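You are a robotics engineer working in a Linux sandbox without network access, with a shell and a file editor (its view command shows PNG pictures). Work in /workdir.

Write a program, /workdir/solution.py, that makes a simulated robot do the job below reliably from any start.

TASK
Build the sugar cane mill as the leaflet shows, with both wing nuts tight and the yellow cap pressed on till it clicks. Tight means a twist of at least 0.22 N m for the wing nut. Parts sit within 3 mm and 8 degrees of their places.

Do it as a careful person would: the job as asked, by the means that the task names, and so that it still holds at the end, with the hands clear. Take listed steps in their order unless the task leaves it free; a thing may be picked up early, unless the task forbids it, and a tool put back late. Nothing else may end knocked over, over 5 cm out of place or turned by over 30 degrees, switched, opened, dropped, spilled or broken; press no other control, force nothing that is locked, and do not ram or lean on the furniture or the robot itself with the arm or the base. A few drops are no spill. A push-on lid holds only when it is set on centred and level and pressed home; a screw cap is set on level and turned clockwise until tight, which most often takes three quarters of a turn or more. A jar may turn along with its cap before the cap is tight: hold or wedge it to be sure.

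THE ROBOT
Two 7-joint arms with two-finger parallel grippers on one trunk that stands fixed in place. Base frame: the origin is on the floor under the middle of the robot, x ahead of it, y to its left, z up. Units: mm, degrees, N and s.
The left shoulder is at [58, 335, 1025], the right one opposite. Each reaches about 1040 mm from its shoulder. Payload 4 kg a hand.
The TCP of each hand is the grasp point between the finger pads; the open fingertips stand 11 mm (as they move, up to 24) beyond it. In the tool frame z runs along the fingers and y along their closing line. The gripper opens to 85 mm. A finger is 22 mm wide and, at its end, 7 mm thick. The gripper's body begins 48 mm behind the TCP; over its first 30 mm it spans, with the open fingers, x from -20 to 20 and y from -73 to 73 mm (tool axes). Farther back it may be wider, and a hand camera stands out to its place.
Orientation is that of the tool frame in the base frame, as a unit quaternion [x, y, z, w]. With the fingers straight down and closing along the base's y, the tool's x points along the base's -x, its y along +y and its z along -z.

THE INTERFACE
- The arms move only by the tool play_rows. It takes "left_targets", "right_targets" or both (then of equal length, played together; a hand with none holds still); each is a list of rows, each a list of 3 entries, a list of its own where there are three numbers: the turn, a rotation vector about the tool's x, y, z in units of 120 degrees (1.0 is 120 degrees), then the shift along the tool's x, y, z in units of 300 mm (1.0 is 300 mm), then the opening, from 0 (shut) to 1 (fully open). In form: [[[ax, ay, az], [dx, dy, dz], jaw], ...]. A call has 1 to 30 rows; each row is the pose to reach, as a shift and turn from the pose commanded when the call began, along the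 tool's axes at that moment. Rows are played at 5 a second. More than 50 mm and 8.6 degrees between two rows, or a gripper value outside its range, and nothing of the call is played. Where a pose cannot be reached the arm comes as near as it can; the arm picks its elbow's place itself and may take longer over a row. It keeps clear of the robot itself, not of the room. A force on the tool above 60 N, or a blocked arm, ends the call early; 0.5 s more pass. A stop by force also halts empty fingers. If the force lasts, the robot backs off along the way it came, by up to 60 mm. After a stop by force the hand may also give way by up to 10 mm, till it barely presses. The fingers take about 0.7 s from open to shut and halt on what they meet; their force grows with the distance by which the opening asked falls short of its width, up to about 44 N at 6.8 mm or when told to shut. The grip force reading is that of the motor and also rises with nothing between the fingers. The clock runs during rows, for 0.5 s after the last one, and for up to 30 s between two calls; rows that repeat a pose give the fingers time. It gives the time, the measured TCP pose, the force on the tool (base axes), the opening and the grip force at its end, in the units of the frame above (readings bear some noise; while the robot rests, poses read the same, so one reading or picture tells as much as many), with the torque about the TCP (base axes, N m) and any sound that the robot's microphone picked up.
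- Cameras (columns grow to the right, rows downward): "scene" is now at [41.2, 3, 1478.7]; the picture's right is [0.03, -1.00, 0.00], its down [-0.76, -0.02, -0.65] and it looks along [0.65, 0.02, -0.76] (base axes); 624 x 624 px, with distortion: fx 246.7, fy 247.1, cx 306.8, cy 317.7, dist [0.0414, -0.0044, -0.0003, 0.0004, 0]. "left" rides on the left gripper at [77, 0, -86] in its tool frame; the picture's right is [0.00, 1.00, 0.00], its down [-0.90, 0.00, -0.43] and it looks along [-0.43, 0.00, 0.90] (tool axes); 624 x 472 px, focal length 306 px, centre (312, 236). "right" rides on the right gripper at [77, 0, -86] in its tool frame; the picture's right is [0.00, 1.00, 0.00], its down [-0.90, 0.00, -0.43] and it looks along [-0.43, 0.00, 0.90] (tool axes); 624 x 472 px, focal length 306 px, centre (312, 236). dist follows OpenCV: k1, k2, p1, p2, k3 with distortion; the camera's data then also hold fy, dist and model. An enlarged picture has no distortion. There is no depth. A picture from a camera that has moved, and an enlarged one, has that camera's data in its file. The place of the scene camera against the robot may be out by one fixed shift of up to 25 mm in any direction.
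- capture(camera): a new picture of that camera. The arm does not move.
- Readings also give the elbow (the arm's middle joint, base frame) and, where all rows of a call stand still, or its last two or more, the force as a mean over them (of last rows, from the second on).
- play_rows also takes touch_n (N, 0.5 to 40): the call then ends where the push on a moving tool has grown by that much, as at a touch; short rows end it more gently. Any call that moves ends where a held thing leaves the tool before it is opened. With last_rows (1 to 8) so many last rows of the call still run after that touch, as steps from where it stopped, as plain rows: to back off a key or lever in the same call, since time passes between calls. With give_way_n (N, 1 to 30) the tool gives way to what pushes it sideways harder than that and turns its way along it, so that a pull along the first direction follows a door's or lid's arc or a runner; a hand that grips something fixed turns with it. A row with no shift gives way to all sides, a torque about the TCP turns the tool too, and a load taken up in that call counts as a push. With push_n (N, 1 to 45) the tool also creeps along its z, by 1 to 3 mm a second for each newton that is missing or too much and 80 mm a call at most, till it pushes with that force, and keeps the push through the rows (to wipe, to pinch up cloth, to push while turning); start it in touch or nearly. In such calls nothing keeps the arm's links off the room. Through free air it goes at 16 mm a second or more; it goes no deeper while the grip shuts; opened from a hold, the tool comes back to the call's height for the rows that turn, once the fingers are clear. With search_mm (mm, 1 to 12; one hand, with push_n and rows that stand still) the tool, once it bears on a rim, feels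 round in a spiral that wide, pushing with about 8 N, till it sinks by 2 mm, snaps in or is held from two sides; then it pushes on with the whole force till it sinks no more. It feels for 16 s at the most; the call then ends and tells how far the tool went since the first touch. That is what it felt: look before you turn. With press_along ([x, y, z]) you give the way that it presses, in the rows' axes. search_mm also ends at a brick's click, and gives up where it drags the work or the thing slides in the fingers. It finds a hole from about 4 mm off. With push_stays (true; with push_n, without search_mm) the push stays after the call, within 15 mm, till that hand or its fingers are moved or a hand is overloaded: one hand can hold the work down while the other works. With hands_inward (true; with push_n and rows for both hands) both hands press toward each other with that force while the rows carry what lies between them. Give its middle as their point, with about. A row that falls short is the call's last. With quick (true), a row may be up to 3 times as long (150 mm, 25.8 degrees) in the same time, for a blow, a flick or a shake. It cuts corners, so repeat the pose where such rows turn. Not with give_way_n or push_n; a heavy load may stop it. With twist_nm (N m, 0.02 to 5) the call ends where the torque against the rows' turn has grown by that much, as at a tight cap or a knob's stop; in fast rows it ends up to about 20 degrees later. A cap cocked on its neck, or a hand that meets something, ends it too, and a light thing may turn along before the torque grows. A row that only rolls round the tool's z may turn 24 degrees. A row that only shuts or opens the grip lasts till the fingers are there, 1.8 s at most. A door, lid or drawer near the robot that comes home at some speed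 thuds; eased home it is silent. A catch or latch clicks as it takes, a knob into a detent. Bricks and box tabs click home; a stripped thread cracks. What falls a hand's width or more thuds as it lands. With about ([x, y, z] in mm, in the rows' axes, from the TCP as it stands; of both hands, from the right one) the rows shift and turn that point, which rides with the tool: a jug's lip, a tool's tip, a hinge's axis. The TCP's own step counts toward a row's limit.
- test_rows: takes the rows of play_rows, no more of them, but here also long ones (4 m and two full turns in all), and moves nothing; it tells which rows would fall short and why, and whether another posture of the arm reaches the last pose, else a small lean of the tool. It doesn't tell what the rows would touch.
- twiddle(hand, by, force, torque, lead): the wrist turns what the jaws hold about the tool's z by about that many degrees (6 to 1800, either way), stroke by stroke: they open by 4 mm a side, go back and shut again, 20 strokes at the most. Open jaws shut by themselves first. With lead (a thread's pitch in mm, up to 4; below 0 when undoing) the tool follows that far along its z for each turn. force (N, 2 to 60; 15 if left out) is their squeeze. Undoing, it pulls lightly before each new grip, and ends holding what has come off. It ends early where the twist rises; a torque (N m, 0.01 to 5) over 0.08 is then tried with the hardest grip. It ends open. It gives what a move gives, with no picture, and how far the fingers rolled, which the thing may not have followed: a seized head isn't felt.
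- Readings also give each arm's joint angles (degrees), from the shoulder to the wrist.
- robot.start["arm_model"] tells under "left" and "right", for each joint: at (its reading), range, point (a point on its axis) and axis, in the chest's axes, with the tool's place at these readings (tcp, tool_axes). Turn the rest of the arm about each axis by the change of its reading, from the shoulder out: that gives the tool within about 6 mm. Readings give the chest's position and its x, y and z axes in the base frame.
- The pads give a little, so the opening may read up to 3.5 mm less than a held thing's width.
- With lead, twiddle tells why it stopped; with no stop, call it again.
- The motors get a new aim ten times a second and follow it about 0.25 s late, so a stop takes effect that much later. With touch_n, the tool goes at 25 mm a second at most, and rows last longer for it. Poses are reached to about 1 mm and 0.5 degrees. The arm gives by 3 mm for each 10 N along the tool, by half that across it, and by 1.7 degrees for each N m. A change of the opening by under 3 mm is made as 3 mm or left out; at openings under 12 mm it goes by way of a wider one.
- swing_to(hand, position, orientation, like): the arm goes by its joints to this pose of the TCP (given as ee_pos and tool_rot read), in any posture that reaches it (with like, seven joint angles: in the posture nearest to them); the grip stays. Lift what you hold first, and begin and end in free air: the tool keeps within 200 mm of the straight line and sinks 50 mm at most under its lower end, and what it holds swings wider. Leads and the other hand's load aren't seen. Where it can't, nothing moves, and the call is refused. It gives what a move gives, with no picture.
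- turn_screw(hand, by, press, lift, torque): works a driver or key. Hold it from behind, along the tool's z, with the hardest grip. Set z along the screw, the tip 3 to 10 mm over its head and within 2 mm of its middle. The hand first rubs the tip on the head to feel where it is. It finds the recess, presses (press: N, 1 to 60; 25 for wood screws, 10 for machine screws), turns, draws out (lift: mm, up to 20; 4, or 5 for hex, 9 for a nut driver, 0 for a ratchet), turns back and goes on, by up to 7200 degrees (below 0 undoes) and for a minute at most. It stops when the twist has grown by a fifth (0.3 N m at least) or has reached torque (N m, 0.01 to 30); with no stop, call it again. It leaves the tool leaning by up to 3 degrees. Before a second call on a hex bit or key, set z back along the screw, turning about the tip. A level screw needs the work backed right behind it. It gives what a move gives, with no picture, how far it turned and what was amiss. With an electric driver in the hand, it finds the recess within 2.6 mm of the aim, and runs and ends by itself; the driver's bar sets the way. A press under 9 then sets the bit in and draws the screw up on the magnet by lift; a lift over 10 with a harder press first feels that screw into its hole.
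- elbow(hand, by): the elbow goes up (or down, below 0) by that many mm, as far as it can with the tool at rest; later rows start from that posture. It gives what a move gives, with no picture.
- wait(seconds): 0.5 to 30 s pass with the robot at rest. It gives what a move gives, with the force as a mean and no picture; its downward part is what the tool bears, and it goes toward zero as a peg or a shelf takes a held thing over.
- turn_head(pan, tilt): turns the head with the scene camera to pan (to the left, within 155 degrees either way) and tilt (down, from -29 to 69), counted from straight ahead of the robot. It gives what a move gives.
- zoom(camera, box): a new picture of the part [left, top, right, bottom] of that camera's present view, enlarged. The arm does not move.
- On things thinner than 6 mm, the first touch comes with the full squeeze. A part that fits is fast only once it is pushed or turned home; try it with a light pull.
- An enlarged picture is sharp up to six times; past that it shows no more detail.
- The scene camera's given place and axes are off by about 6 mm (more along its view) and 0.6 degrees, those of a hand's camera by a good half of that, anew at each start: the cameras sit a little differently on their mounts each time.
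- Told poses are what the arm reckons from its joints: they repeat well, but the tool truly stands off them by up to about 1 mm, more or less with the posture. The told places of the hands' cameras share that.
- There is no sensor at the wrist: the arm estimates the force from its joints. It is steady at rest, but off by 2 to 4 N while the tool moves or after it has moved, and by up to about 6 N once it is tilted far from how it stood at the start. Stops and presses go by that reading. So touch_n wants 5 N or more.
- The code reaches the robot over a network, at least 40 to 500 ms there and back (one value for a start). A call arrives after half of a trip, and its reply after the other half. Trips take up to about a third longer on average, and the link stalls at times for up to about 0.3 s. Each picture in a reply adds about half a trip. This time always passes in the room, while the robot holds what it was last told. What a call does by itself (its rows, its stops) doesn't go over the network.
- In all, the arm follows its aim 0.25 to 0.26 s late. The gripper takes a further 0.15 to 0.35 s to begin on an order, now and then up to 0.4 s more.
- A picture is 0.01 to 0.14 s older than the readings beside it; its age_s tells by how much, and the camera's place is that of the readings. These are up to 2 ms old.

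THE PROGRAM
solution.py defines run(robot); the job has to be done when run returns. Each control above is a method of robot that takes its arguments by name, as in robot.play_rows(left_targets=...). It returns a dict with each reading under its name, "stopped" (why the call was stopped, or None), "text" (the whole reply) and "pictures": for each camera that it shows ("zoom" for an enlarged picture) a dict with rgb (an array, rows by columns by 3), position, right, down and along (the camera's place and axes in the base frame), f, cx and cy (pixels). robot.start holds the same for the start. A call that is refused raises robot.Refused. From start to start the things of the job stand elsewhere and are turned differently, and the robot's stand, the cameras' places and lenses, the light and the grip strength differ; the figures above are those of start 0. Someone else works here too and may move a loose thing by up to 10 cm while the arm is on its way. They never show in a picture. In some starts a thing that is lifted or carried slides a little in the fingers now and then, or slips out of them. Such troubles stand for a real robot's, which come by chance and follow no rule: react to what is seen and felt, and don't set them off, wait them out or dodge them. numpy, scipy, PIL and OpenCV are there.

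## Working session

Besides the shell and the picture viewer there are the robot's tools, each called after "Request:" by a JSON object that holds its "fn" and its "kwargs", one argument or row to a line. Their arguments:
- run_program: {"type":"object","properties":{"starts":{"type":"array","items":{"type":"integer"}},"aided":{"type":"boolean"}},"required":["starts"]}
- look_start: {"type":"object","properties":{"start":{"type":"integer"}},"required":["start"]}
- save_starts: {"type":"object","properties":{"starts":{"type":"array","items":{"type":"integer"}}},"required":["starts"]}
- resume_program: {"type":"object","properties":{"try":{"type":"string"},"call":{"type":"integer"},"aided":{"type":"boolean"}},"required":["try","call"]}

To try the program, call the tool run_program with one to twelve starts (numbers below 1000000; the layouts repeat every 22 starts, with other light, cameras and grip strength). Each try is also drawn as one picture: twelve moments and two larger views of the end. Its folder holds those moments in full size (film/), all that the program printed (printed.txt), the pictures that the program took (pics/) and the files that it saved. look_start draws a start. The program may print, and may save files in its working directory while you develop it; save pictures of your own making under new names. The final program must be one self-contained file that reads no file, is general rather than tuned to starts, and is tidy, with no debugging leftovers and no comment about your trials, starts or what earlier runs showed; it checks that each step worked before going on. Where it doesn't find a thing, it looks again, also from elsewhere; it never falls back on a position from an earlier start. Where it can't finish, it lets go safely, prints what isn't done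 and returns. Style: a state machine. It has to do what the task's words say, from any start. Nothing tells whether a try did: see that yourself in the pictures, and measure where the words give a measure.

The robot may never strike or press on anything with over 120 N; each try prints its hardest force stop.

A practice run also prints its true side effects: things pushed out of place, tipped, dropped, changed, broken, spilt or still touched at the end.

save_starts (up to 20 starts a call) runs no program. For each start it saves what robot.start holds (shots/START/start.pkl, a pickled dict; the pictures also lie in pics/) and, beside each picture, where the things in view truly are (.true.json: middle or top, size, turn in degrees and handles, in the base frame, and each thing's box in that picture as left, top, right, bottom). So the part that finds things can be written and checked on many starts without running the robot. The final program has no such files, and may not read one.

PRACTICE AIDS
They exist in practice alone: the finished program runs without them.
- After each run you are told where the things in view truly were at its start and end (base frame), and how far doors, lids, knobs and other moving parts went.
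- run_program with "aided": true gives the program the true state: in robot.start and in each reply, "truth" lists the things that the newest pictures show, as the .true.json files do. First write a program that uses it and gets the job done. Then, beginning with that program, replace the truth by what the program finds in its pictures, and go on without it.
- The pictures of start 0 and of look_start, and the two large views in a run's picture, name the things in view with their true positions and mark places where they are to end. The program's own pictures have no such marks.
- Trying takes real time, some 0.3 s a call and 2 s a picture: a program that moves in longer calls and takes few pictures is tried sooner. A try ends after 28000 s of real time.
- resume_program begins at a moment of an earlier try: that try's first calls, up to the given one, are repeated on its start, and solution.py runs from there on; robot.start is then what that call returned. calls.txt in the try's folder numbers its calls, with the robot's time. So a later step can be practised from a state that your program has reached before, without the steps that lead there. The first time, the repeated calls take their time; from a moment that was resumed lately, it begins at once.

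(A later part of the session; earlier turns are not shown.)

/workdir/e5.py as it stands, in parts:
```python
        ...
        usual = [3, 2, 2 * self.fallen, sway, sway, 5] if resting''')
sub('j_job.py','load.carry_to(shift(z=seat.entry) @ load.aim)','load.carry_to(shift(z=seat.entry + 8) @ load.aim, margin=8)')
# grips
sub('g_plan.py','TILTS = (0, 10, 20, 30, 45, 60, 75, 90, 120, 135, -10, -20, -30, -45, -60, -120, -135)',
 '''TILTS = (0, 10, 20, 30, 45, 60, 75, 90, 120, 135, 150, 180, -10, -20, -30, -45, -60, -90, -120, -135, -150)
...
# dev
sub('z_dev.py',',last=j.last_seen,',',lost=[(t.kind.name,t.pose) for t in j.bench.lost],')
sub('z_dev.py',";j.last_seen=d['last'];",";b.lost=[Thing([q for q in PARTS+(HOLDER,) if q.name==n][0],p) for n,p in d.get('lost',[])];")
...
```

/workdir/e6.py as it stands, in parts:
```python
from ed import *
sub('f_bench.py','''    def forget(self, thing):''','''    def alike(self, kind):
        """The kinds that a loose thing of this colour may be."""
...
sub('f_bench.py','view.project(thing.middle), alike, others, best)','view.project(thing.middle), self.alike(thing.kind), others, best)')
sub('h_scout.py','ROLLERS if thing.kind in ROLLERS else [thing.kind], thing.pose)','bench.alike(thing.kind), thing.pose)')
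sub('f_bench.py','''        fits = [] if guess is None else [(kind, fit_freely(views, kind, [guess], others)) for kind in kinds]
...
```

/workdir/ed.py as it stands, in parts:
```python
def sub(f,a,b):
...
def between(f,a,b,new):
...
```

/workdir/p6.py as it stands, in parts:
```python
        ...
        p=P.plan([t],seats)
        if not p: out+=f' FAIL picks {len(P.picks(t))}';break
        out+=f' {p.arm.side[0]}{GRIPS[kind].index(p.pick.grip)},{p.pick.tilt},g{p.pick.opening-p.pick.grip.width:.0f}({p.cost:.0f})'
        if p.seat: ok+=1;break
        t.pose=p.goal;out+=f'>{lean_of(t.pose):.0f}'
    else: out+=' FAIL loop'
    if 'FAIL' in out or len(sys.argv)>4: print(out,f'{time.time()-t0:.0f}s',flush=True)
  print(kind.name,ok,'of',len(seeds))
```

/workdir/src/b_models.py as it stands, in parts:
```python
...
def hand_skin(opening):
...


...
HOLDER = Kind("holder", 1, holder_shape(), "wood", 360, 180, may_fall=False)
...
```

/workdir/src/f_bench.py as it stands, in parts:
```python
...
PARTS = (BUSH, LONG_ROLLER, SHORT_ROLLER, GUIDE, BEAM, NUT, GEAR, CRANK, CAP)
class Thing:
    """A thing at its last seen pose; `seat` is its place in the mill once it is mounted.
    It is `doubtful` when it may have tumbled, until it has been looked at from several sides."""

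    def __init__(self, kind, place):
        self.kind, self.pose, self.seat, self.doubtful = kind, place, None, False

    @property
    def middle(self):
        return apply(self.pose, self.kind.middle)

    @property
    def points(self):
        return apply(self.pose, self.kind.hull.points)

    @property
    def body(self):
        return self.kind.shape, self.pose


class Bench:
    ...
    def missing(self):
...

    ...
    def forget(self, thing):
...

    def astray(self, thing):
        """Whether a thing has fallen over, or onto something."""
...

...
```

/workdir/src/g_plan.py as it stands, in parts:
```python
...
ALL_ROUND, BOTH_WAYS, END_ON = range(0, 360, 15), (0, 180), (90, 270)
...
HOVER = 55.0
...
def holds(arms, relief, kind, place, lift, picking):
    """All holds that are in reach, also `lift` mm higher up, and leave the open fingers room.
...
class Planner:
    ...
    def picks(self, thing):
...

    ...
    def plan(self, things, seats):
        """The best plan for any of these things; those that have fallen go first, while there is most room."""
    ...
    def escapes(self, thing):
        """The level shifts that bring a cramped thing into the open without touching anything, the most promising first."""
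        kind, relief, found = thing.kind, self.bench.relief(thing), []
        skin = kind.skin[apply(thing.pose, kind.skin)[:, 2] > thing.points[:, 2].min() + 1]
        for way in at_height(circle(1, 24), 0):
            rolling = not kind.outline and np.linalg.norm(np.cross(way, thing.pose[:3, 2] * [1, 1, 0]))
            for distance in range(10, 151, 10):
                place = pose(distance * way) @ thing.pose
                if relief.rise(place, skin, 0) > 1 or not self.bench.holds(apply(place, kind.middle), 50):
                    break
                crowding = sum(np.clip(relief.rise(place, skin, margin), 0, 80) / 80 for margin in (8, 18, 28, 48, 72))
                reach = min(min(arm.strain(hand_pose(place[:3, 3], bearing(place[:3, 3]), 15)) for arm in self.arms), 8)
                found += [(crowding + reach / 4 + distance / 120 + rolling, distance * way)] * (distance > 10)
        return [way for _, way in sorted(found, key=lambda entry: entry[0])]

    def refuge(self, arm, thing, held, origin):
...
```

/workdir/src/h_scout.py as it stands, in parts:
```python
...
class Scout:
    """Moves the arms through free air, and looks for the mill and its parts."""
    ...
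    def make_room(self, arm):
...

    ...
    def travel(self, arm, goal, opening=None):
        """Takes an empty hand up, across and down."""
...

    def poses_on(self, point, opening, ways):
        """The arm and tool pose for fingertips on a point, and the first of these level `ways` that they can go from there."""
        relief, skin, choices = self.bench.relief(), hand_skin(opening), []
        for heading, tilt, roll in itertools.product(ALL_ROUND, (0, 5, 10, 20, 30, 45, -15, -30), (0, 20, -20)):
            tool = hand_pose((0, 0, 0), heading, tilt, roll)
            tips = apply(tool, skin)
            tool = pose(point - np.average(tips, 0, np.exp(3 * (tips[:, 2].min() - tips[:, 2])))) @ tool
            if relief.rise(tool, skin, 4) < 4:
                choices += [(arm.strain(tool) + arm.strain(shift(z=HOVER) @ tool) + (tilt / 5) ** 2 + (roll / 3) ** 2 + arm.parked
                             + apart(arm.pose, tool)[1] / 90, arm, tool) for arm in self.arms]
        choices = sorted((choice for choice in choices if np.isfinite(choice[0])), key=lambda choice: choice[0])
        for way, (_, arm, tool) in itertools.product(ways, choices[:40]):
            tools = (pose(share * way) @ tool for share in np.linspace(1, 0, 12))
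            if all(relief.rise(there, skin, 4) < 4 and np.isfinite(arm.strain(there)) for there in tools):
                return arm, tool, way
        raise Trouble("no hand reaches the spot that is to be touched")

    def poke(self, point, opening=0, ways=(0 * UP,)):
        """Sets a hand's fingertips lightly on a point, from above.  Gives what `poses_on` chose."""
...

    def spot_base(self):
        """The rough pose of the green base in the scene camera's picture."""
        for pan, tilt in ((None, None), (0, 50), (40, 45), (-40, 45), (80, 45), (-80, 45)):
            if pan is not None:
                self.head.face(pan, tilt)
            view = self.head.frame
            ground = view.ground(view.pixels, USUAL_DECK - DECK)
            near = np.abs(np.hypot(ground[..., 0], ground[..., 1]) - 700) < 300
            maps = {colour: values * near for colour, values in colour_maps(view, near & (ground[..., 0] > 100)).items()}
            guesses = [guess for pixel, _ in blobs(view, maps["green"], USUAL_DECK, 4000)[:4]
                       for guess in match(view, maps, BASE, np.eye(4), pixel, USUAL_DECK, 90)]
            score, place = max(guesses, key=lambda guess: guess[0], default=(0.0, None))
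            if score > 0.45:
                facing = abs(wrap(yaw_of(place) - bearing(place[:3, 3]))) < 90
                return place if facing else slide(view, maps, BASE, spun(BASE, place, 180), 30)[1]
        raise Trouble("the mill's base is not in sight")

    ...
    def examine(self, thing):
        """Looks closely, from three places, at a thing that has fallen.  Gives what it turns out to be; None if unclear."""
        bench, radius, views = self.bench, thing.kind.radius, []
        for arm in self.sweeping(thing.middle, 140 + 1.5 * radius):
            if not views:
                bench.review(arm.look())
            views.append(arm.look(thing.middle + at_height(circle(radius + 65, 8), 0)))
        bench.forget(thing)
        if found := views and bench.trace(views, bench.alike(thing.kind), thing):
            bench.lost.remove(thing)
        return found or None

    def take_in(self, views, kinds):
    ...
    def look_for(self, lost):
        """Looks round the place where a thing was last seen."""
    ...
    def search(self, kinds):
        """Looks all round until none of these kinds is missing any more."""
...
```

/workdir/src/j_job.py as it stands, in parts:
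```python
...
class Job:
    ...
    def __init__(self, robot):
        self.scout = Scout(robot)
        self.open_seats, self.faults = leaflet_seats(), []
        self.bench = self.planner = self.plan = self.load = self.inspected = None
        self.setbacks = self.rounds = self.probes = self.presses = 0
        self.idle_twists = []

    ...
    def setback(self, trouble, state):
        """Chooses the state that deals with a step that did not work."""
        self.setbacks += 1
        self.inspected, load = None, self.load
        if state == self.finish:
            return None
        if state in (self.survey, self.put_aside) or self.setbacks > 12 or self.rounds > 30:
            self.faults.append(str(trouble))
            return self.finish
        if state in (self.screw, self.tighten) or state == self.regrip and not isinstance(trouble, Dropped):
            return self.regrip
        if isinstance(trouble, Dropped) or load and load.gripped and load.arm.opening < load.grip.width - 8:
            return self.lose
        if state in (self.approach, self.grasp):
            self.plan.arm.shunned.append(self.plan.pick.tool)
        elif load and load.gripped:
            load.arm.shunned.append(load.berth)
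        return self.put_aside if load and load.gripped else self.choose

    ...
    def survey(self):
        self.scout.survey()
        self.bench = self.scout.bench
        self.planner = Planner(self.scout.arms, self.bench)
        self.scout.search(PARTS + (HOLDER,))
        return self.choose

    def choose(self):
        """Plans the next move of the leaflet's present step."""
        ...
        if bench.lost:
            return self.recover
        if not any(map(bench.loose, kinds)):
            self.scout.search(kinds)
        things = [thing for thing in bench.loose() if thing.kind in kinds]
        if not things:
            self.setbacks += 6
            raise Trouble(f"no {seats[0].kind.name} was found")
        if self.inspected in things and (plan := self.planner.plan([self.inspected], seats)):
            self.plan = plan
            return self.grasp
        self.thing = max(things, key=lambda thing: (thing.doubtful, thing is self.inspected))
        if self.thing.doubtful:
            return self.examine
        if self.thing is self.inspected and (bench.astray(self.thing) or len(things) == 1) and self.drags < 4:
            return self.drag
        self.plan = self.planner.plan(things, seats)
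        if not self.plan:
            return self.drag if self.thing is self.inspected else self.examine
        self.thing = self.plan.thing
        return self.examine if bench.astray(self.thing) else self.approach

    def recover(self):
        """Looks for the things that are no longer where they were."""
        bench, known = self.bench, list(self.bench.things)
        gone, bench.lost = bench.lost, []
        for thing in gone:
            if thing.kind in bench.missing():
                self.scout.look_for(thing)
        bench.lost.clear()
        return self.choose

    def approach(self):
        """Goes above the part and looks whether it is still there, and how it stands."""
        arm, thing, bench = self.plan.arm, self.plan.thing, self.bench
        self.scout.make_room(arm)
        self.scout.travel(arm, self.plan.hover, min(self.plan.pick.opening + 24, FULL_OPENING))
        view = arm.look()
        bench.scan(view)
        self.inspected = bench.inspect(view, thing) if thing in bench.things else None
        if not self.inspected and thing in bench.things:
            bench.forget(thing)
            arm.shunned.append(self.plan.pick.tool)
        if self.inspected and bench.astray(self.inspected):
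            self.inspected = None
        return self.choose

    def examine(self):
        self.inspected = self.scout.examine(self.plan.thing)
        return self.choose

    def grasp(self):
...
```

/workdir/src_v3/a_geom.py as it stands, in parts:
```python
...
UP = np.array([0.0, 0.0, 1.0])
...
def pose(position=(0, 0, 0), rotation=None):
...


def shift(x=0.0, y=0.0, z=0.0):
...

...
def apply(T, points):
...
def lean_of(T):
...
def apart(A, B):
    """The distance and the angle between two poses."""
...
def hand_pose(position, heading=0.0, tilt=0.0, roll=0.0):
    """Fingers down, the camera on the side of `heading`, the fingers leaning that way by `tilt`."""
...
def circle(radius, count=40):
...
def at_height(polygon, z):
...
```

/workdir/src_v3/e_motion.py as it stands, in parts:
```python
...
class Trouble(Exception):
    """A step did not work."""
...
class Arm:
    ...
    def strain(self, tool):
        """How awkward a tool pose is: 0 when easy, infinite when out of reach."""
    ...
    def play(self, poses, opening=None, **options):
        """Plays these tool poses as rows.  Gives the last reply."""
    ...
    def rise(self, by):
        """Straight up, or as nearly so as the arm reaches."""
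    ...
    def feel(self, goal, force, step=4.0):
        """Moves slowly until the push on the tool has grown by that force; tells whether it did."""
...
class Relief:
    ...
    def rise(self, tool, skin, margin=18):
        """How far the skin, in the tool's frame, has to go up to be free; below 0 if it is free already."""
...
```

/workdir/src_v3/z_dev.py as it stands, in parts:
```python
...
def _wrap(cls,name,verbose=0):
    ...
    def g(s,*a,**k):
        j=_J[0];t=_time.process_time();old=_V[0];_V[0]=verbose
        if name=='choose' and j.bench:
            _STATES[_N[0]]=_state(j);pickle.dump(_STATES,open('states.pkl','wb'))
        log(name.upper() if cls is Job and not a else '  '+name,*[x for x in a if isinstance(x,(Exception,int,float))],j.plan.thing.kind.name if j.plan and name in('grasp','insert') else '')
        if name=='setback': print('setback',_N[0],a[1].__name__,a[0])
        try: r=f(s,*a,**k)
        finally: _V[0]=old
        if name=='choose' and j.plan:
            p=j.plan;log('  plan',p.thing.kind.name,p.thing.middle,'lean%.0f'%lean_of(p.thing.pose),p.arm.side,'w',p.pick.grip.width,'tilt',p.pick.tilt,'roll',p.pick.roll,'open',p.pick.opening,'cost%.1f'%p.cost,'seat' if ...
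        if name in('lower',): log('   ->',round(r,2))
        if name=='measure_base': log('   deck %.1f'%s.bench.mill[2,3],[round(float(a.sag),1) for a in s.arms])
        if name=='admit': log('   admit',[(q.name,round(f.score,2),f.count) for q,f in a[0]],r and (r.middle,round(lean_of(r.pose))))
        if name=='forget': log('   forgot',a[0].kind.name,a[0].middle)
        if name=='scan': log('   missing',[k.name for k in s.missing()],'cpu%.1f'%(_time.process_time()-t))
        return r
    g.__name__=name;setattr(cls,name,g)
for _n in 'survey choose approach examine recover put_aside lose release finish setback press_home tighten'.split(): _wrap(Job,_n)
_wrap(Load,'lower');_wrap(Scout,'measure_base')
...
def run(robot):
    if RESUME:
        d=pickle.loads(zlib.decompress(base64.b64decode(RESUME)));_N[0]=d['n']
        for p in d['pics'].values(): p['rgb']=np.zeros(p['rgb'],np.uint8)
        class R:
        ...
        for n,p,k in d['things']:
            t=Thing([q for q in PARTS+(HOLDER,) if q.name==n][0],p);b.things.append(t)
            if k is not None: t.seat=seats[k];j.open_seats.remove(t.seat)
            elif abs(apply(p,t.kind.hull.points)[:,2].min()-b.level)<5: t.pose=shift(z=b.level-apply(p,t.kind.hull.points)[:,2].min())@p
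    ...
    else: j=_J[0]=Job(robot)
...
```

```bash
cd /workdir && python - <<'E'
from ed import sub,between
sub('f_bench.py',"self.doubtful = kind, place, None, False","self.doubtful = kind, place, None, True")
sub('f_bench.py','''    @property
    def body(self):''','''    @property
    def top(self):
        """The spot on it that fingertips meet when they come down over its middle."""
        centre, skin = apply(self.pose, self.kind.centre), apply(self.pose, self.kind.skin)
        return np.r_[centre[:2], skin[np.hypot(*(skin - centre)[:, :2].T) < 11, 2].max()]

    @property
    def body(self):''')
between('j_job.py','''        if self.inspected in things and (plan''','    def approach(','''        self.thing = max(things, key=lambda thing: (thing.doubtful, thing is self.inspected))
        if self.thing.doubtful:
            return self.examine
        if self.thing is self.inspected:
            self.plan = self.planner.plan([self.thing], seats)
            return self.grasp if self.plan else self.drag
        self.plan = self.planner.plan(things, seats)
        self.thing = self.plan.thing if self.plan else self.thing
        return self.approach if self.plan and not bench.astray(self.thing) else self.examine

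    def recover(self):
        """Looks for the things that are no longer where they were."""
        gone, self.bench.lost = self.bench.lost, []
        for thing in gone:
            if thing.kind in self.bench.missing():
                self.scout.look_for(thing)
        self.bench.lost.clear()
        return self.choose

''')
sub('j_job.py','''        self.inspected = self.scout.examine(self.plan.thing)
        return self.choose
''','''        self.inspected = self.scout.examine(self.thing)
        return self.choose

    def drag(self):
        """Draws a part that no grip can take to where there is more room, with the fingertips on its top."""
        thing, self.inspected = self.thing, None
        arm, _, way = self.scout.poke(thing.top, ways=self.planner.escapes(thing))
        arm.play([shift(z=-3) @ arm.pose])
        arm.feel(pose(way) @ arm.pose, 20.0)
        arm.rise(HOVER)
        thing.pose = pose(way) @ thing.pose
        self.bench.forget(thing)
        return self.choose
''')
sub('j_job.py',"self.plan = self.load = self.inspected = None","self.thing = self.plan = self.load = self.inspected = None")
sub('j_job.py','''            self.plan.arm.shunned.append(self.plan.pick.tool)
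        elif''','''            self.plan.arm.shunned.append(self.plan.pick.tool)
            self.thing.doubtful = state == self.grasp
        elif''')
sub('j_job.py','''        self.scout.search(PARTS + (HOLDER,))
''','''        self.scout.search(PARTS + (HOLDER,))
        for thing in self.bench.things:
            thing.doubtful = False
''')
sub('j_job.py',"self.inspected and bench.astray(self.inspected):","self.inspected and bench.astray(self.inspected):")
sub('h_scout.py','''            bench.lost.remove(thing)
        return found or None''','''            bench.lost.remove(thing)
            found.doubtful = False
        return found or None''')
sub('g_plan.py','''        """The level shifts that bring a cramped thing into the open without touching anything, the most promising first."""''','''        """The level shifts that bring a cramped thing into the open, the most promising first; none for one that would tip."""''')
sub('g_plan.py',"        for way in at_height(circle(1, 24), 0):\n","        for way in at_height(circle(1, 24), 0) if thing.top[2] - thing.points[:, 2].min() < 64 else ():\n")
sub('z_dev.py',"'survey choose approach examine","'survey choose drag approach examine")
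sub('z_dev.py',"b.things.append(t)\n","b.things.append(t);t.doubtful=False\n")
sub('z_dev.py',"if name=='choose' and j.plan:","if name=='choose' and j.plan and r and r.__name__ in('grasp','approach'):")
sub('/workdir/p6.py',"""        if not p: out+=f' FAIL picks {len(P.picks(t))}';break
""","""        if not p:
            sc=Scout.__new__(Scout);sc.arms=b.arms;sc.bench=b;W=P.escapes(t)
            try: a,tool,w=sc.poses_on(t.top,0,W)
            except Trouble: out+=f' FAIL picks {len(P.picks(t))} ways {len(W)}';break
            t.pose=pose(w)@t.pose;out+=f' drag{a.side[0]}{lean_of(-tool):.0f}{(b.mill[:3,:3].T@w)[:2].round()}';continue
""")
E
( (timeout 130 python p6.py bush x '(3,23,26,34)' v; timeout 430 python p6.py wing x '(0,1,3,6,7,8,9,10,12,13,14,15,16,17,18,19,20,22)' v) > /tmp/o1 2>&1 &  (timeout 150 python p6.py cane x '(6,11,12,14)' v; timeout 100 python p6.py gear x '(5,10)' v; timeout 120 python p6.py cap x '(0,2,3,11)' v; timeout 180 python p6.py crank 10 0 v) > /tmp/o2 2>&1; wait); cat /tmp/o1 /tmp/o2
```

```text
3 2 [ 75. -51.] h0 lean90: dragr10[ 64. -64.] r1,105,g16(4)>64 r0,20,g16(5) 5s
23 10 [147. 457.] h0 lean90: dragl30[ 68. -18.] l1,105,g16(7)>64 r0,30,g16(5) 5s
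26 2 [121.  34.] h0 lean0: dragl36[40. 69.] l0,20,g16(3) 1s
34 10 [-94. -30.] h0 lean90: dragr0[10. 17.] dragr0[-10. -17.] dragr0[10. 17.] dragr0[-10. -17.] dragr0[10. 17.] FAIL loop 4s
bush 3 of 4
0 2 [  76. -117.] h0 lean131: dragr22[60.  0.] r1,-120,g16(8)>90 r1,-45,g16(10)>0 r0,0,g16(-0) 8s
1 3 [-81.  36.] h0 lean90: dragl20[-78.  45.] l2,90,g16(4)>90 r2,45,g16(11)>0 r0,0,g16(-0) 10s
3 2 [-92. 124.] h0 lean90: dragl0[-68.  18.] l2,45,g16(10)>0 l0,0,g16(0) 1s
6 3 [ 73. -45.] h0 lean90: FAIL picks 0 ways 182 0s
7 6 [ -42. -101.] h40 lean90: dragr36[-14.  14.] r1,90,g16(12)>90 r1,-45,g16(10)>0 r0,0,g16(-0) 9s
8 13 [ 79. 127.] h0 lean180: dragl5[26. 97.] l1,-120,g16(11)>90 l1,-45,g16(9)>0 l0,0,g16(-0) 21s
9 3 [-43. -55.] h40 lean180: dragr30[-5. 19.] dragl15[-80.  -0.] dragr0[-14. -14.] l1,-150,g16(7)>131 r1,120,g16(8)>90 FAIL loop 37s
10 13 [  38. -102.] h40 lean90: FAIL picks 0 ways 7 0s
12 12 [123. -53.] h0 lean90: dragr20[ 8. 29.] l2,-75,g16(5)>90 l2,45,g16(11)>0 l0,0,g16(-0) 8s
13 2 [121.  20.] h0 lean180: l1,-150,g6(22)>131 l1,-120,g16(7)>90 r1,-45,g16(11)>0 r0,0,g16(0) 23s
14 11 [ 83. 101.] h0 lean90: dragl20[ 34. 126.] l2,-90,g16(8)>90 l2,45,g16(14)>0 r0,0,g16(-0) 12s
15 6 [166. -20.] h0 lean131: r1,150,g16(6)>131 dragr0[ 17. -10.] dragr5[ 17. -10.] dragr5[ 17. -10.] dragr10[17. 10.] FAIL loop 54s
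16 5 [ 71. 130.] h0 lean0: FAIL picks 0 ways 176 1s
17 13 [-84.  18.] h0 lean90: dragl15[-70.  -0.] l2,45,g16(12)>0 r0,0,g16(-0) 5s
18 2 [-79. 107.] h0 lean131: dragl25[-48.  13.] l1,-120,g16(6)>90 l1,60,g16(10)>0 l0,0,g16(-0) 8s
19 5 [ 40. 132.] h40 lean90: l1,60,g16(14)>0 l0,0,g16(-0) 3s
20 2 [ 42. 114.] h40 lean180: dragl36[28. 28.] l1,-120,g16(13)>90 l1,60,g16(11)>0 l0,0,g16(0) 10s
22 13 [ 83. 142.] h0 lean90: dragl0[23. 87.] l1,90,g16(6)>90 l1,-45,g16(10)>0 l0,0,g16(-0) 9s
wing nut 13 of 18
6 3 [ 33. -60.] h40 lean0: FAIL picks 2 ways 0 4s
11 11 [-71.  -4.] h0 lean180: FAIL picks 0 ways 0 0s
12 12 [-74. 109.] h0 lean180: FAIL picks 1 ways 0 1s
14 11 [ 50. -17.] h40 lean90: FAIL picks 0 ways 0 0s
cane guide 0 of 4
5 12 [ 90. -90.] h0 lean90: dragr10[ 35. -20.] r0,60,g8(14) 8s
10 13 [ 74. -47.] h0 lean90: dragr20[ 61. -35.] l3,90,g16(18)>90 r0,45,g8(11) 9s
gear 2 of 2
0 2 [-75. -34.] h0 lean0: FAIL picks 0 ways 90 1s
2 2 [ 40. -73.] h40 lean0: FAIL picks 0 ways 141 1s
3 2 [ 37. 129.] h40 lean90: FAIL picks 0 ways 6 0s
11 11 [ 77. -87.] h0 lean90: dragr21[  -0. -150.] r0,75,g16(6) 1s
cap 1 of 4
0 2 [124. -49.] h0 lean86: dragl25[35. 20.] dragr20[-0. 20.] dragl10[-0. 40.] dragl10[-0. 20.] dragl10[ 39. 145.] FAIL loop 24s
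1 3 [  17. -273.] h0 lean86: r1,-60,g16(12)>0 r0,10,g16(1) 4s
2 2 [  18. -378.] h0 lean0: r0,-10,g16(4) 0s
3 2 [   8. -227.] h0 lean0: r0,-10,g16(3)>0 r0,10,g16(0) 1s
4 13 [-181. -117.] h0 lean86: r1,75,g16(19)>0 r0,-10,g16(4) 7s
5 12 [ -90. -251.] h0 lean0: r0,-10,g16(4) 0s
6 3 [ -99. -161.] h0 lean86: r1,-90,g11(11)>86 r1,-60,g16(12)>0 r0,0,g16(1) 10s
7 6 [-123.  -99.] h0 lean86: r1,-45,g11(16)>0 r0,0,g16(1) 5s
8 13 [-132. -264.] h0 lean86: r1,-90,g16(4)>86 r1,-60,g16(12)>0 r0,10,g16(3) 11s
9 3 [ -55. -120.] h40 lean86: r1,45,g16(11)>0 r0,10,g16(1) 4s
crank 9 of 10
```

```bash
cd /workdir && python - <<'E'
from ed import sub,between
sub('g_plan.py','''        return [way for _, way in sorted(found, key=lambda entry: entry[0])]
''','''        ways = [way for _, way in sorted(found, key=lambda entry: entry[0])]
        return sorted(ways[:40], key=lambda way: not holds(self.arms, relief, kind, pose(way) @ thing.pose, HOVER, True)) + ways[40:]
''')
between('h_scout.py','    def poses_on(','    def spot_base(','''    def pose_on(self, point, opening, ways):
        """The arm and tool pose for fingertips on a point, and the first of these level `ways` that they can go from there."""
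        relief, skin, choices = self.bench.relief(), hand_skin(opening), []
        asides = [0 * UP, *at_height(circle(5, 4 * any(map(np.any, ways))), 0)]
        for heading, tilt, roll in itertools.product(ALL_ROUND, (0, 5, 10, 20, 30, 45, -15, -30), (0, 20, -20)):
            tool = hand_pose((0, 0, 0), heading, tilt, roll)
            tips = apply(tool, skin)
            tool = pose(point - np.average(tips, 0, np.exp(3 * (tips[:, 2].min() - tips[:, 2])))) @ tool
            for aside in itertools.islice((aside for aside in asides if relief.rise(pose(aside) @ tool, skin, 3) < 4), 1):
                cost = (tilt / 5) ** 2 + (roll / 3) ** 2 + aside @ aside
                choices += [(cost + arm.strain(tool) + arm.strain(shift(z=HOVER) @ tool) + arm.parked
                             + apart(arm.pose, tool)[1] / 90, arm, pose(aside) @ tool) for arm in self.arms]
        choices = sorted((choice for choice in choices if np.isfinite(choice[0])), key=lambda choice: choice[0])
        for way, (_, arm, tool) in itertools.product(ways, choices[:40]):
            tools = (pose(share * way) @ tool for share in np.linspace(1, 0, 12))
            if all(relief.rise(there, skin, 3) < 4 and np.isfinite(arm.strain(there)) for there in tools):
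                return arm, tool, way
        raise Trouble("no hand reaches the spot that is to be touched")

    def poke(self, point, opening=0, ways=(0 * UP,)):
        """Sets a hand's fingertips lightly on a point, from above.  Gives what `pose_on` chose."""
        arm, tool, way = self.pose_on(point, opening, ways)
        self.make_room(arm)
        self.travel(arm, shift(z=12) @ tool, opening)
        if not arm.feel(shift(z=-12) @ tool, 8.0):
            raise Trouble("the fingertips met nothing")
        return arm, tool, way

''')
sub('/workdir/p6.py','poses_on','pose_on')
E
( (timeout 130 python p6.py bush x '(34,)' v; timeout 430 python p6.py wing x '(6,10,15,16)' v) > /tmp/o1 2>&1 &  (timeout 120 python p6.py cap x '(0,2,3)' v; timeout 400 python p6.py bush 40 40) > /tmp/o2 2>&1; wait); cat /tmp/o1 /tmp/o2; python build.py
```

```text
34 10 [-94. -30.] h0 lean90: dragr0[10. 17.] dragr0[ -5. -19.] r3,90,g6(25)>90 r0,45,g16(10) 9s
bush 1 of 1
6 3 [ 73. -45.] h0 lean90: dragr21[19. -5.] dragr10[ 64. -64.] r1,120,g16(9)>90 r1,-45,g16(10)>0 r0,0,g16(-0) 11s
10 13 [  38. -102.] h40 lean90: dragr0[  5. -19.] dragr0[-0. 20.] dragr0[  0. -20.] dragr0[-0. 20.] dragr0[  0. -20.] FAIL loop 4s
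15 6 [166. -20.] h0 lean131: r1,150,g16(6)>131 dragr0[ 17. -10.] dragr5[ 17. -10.] dragr5[ 17. -10.] dragr10[17. 10.] FAIL loop 60s
16 5 [ 71. 130.] h0 lean0: dragl21[26. 97.] l0,0,g16(1) 3s
wing nut 2 of 4
0 2 [-75. -34.] h0 lean0: dragl15[-68.  18.] l0,0,g16(-0) 4s
2 2 [ 40. -73.] h40 lean0: dragr28[   0. -150.] r0,10,g16(0) 4s
3 2 [ 37. 129.] h40 lean90: dragl25[  8. -29.] dragl5[80.  0.] l0,60,g16(8) 3s
cap 3 of 3
63 3 [ 79. 308.] h0 lean0: FAIL picks 0 ways 147 4s
bush 39 of 40
2564 lines
```

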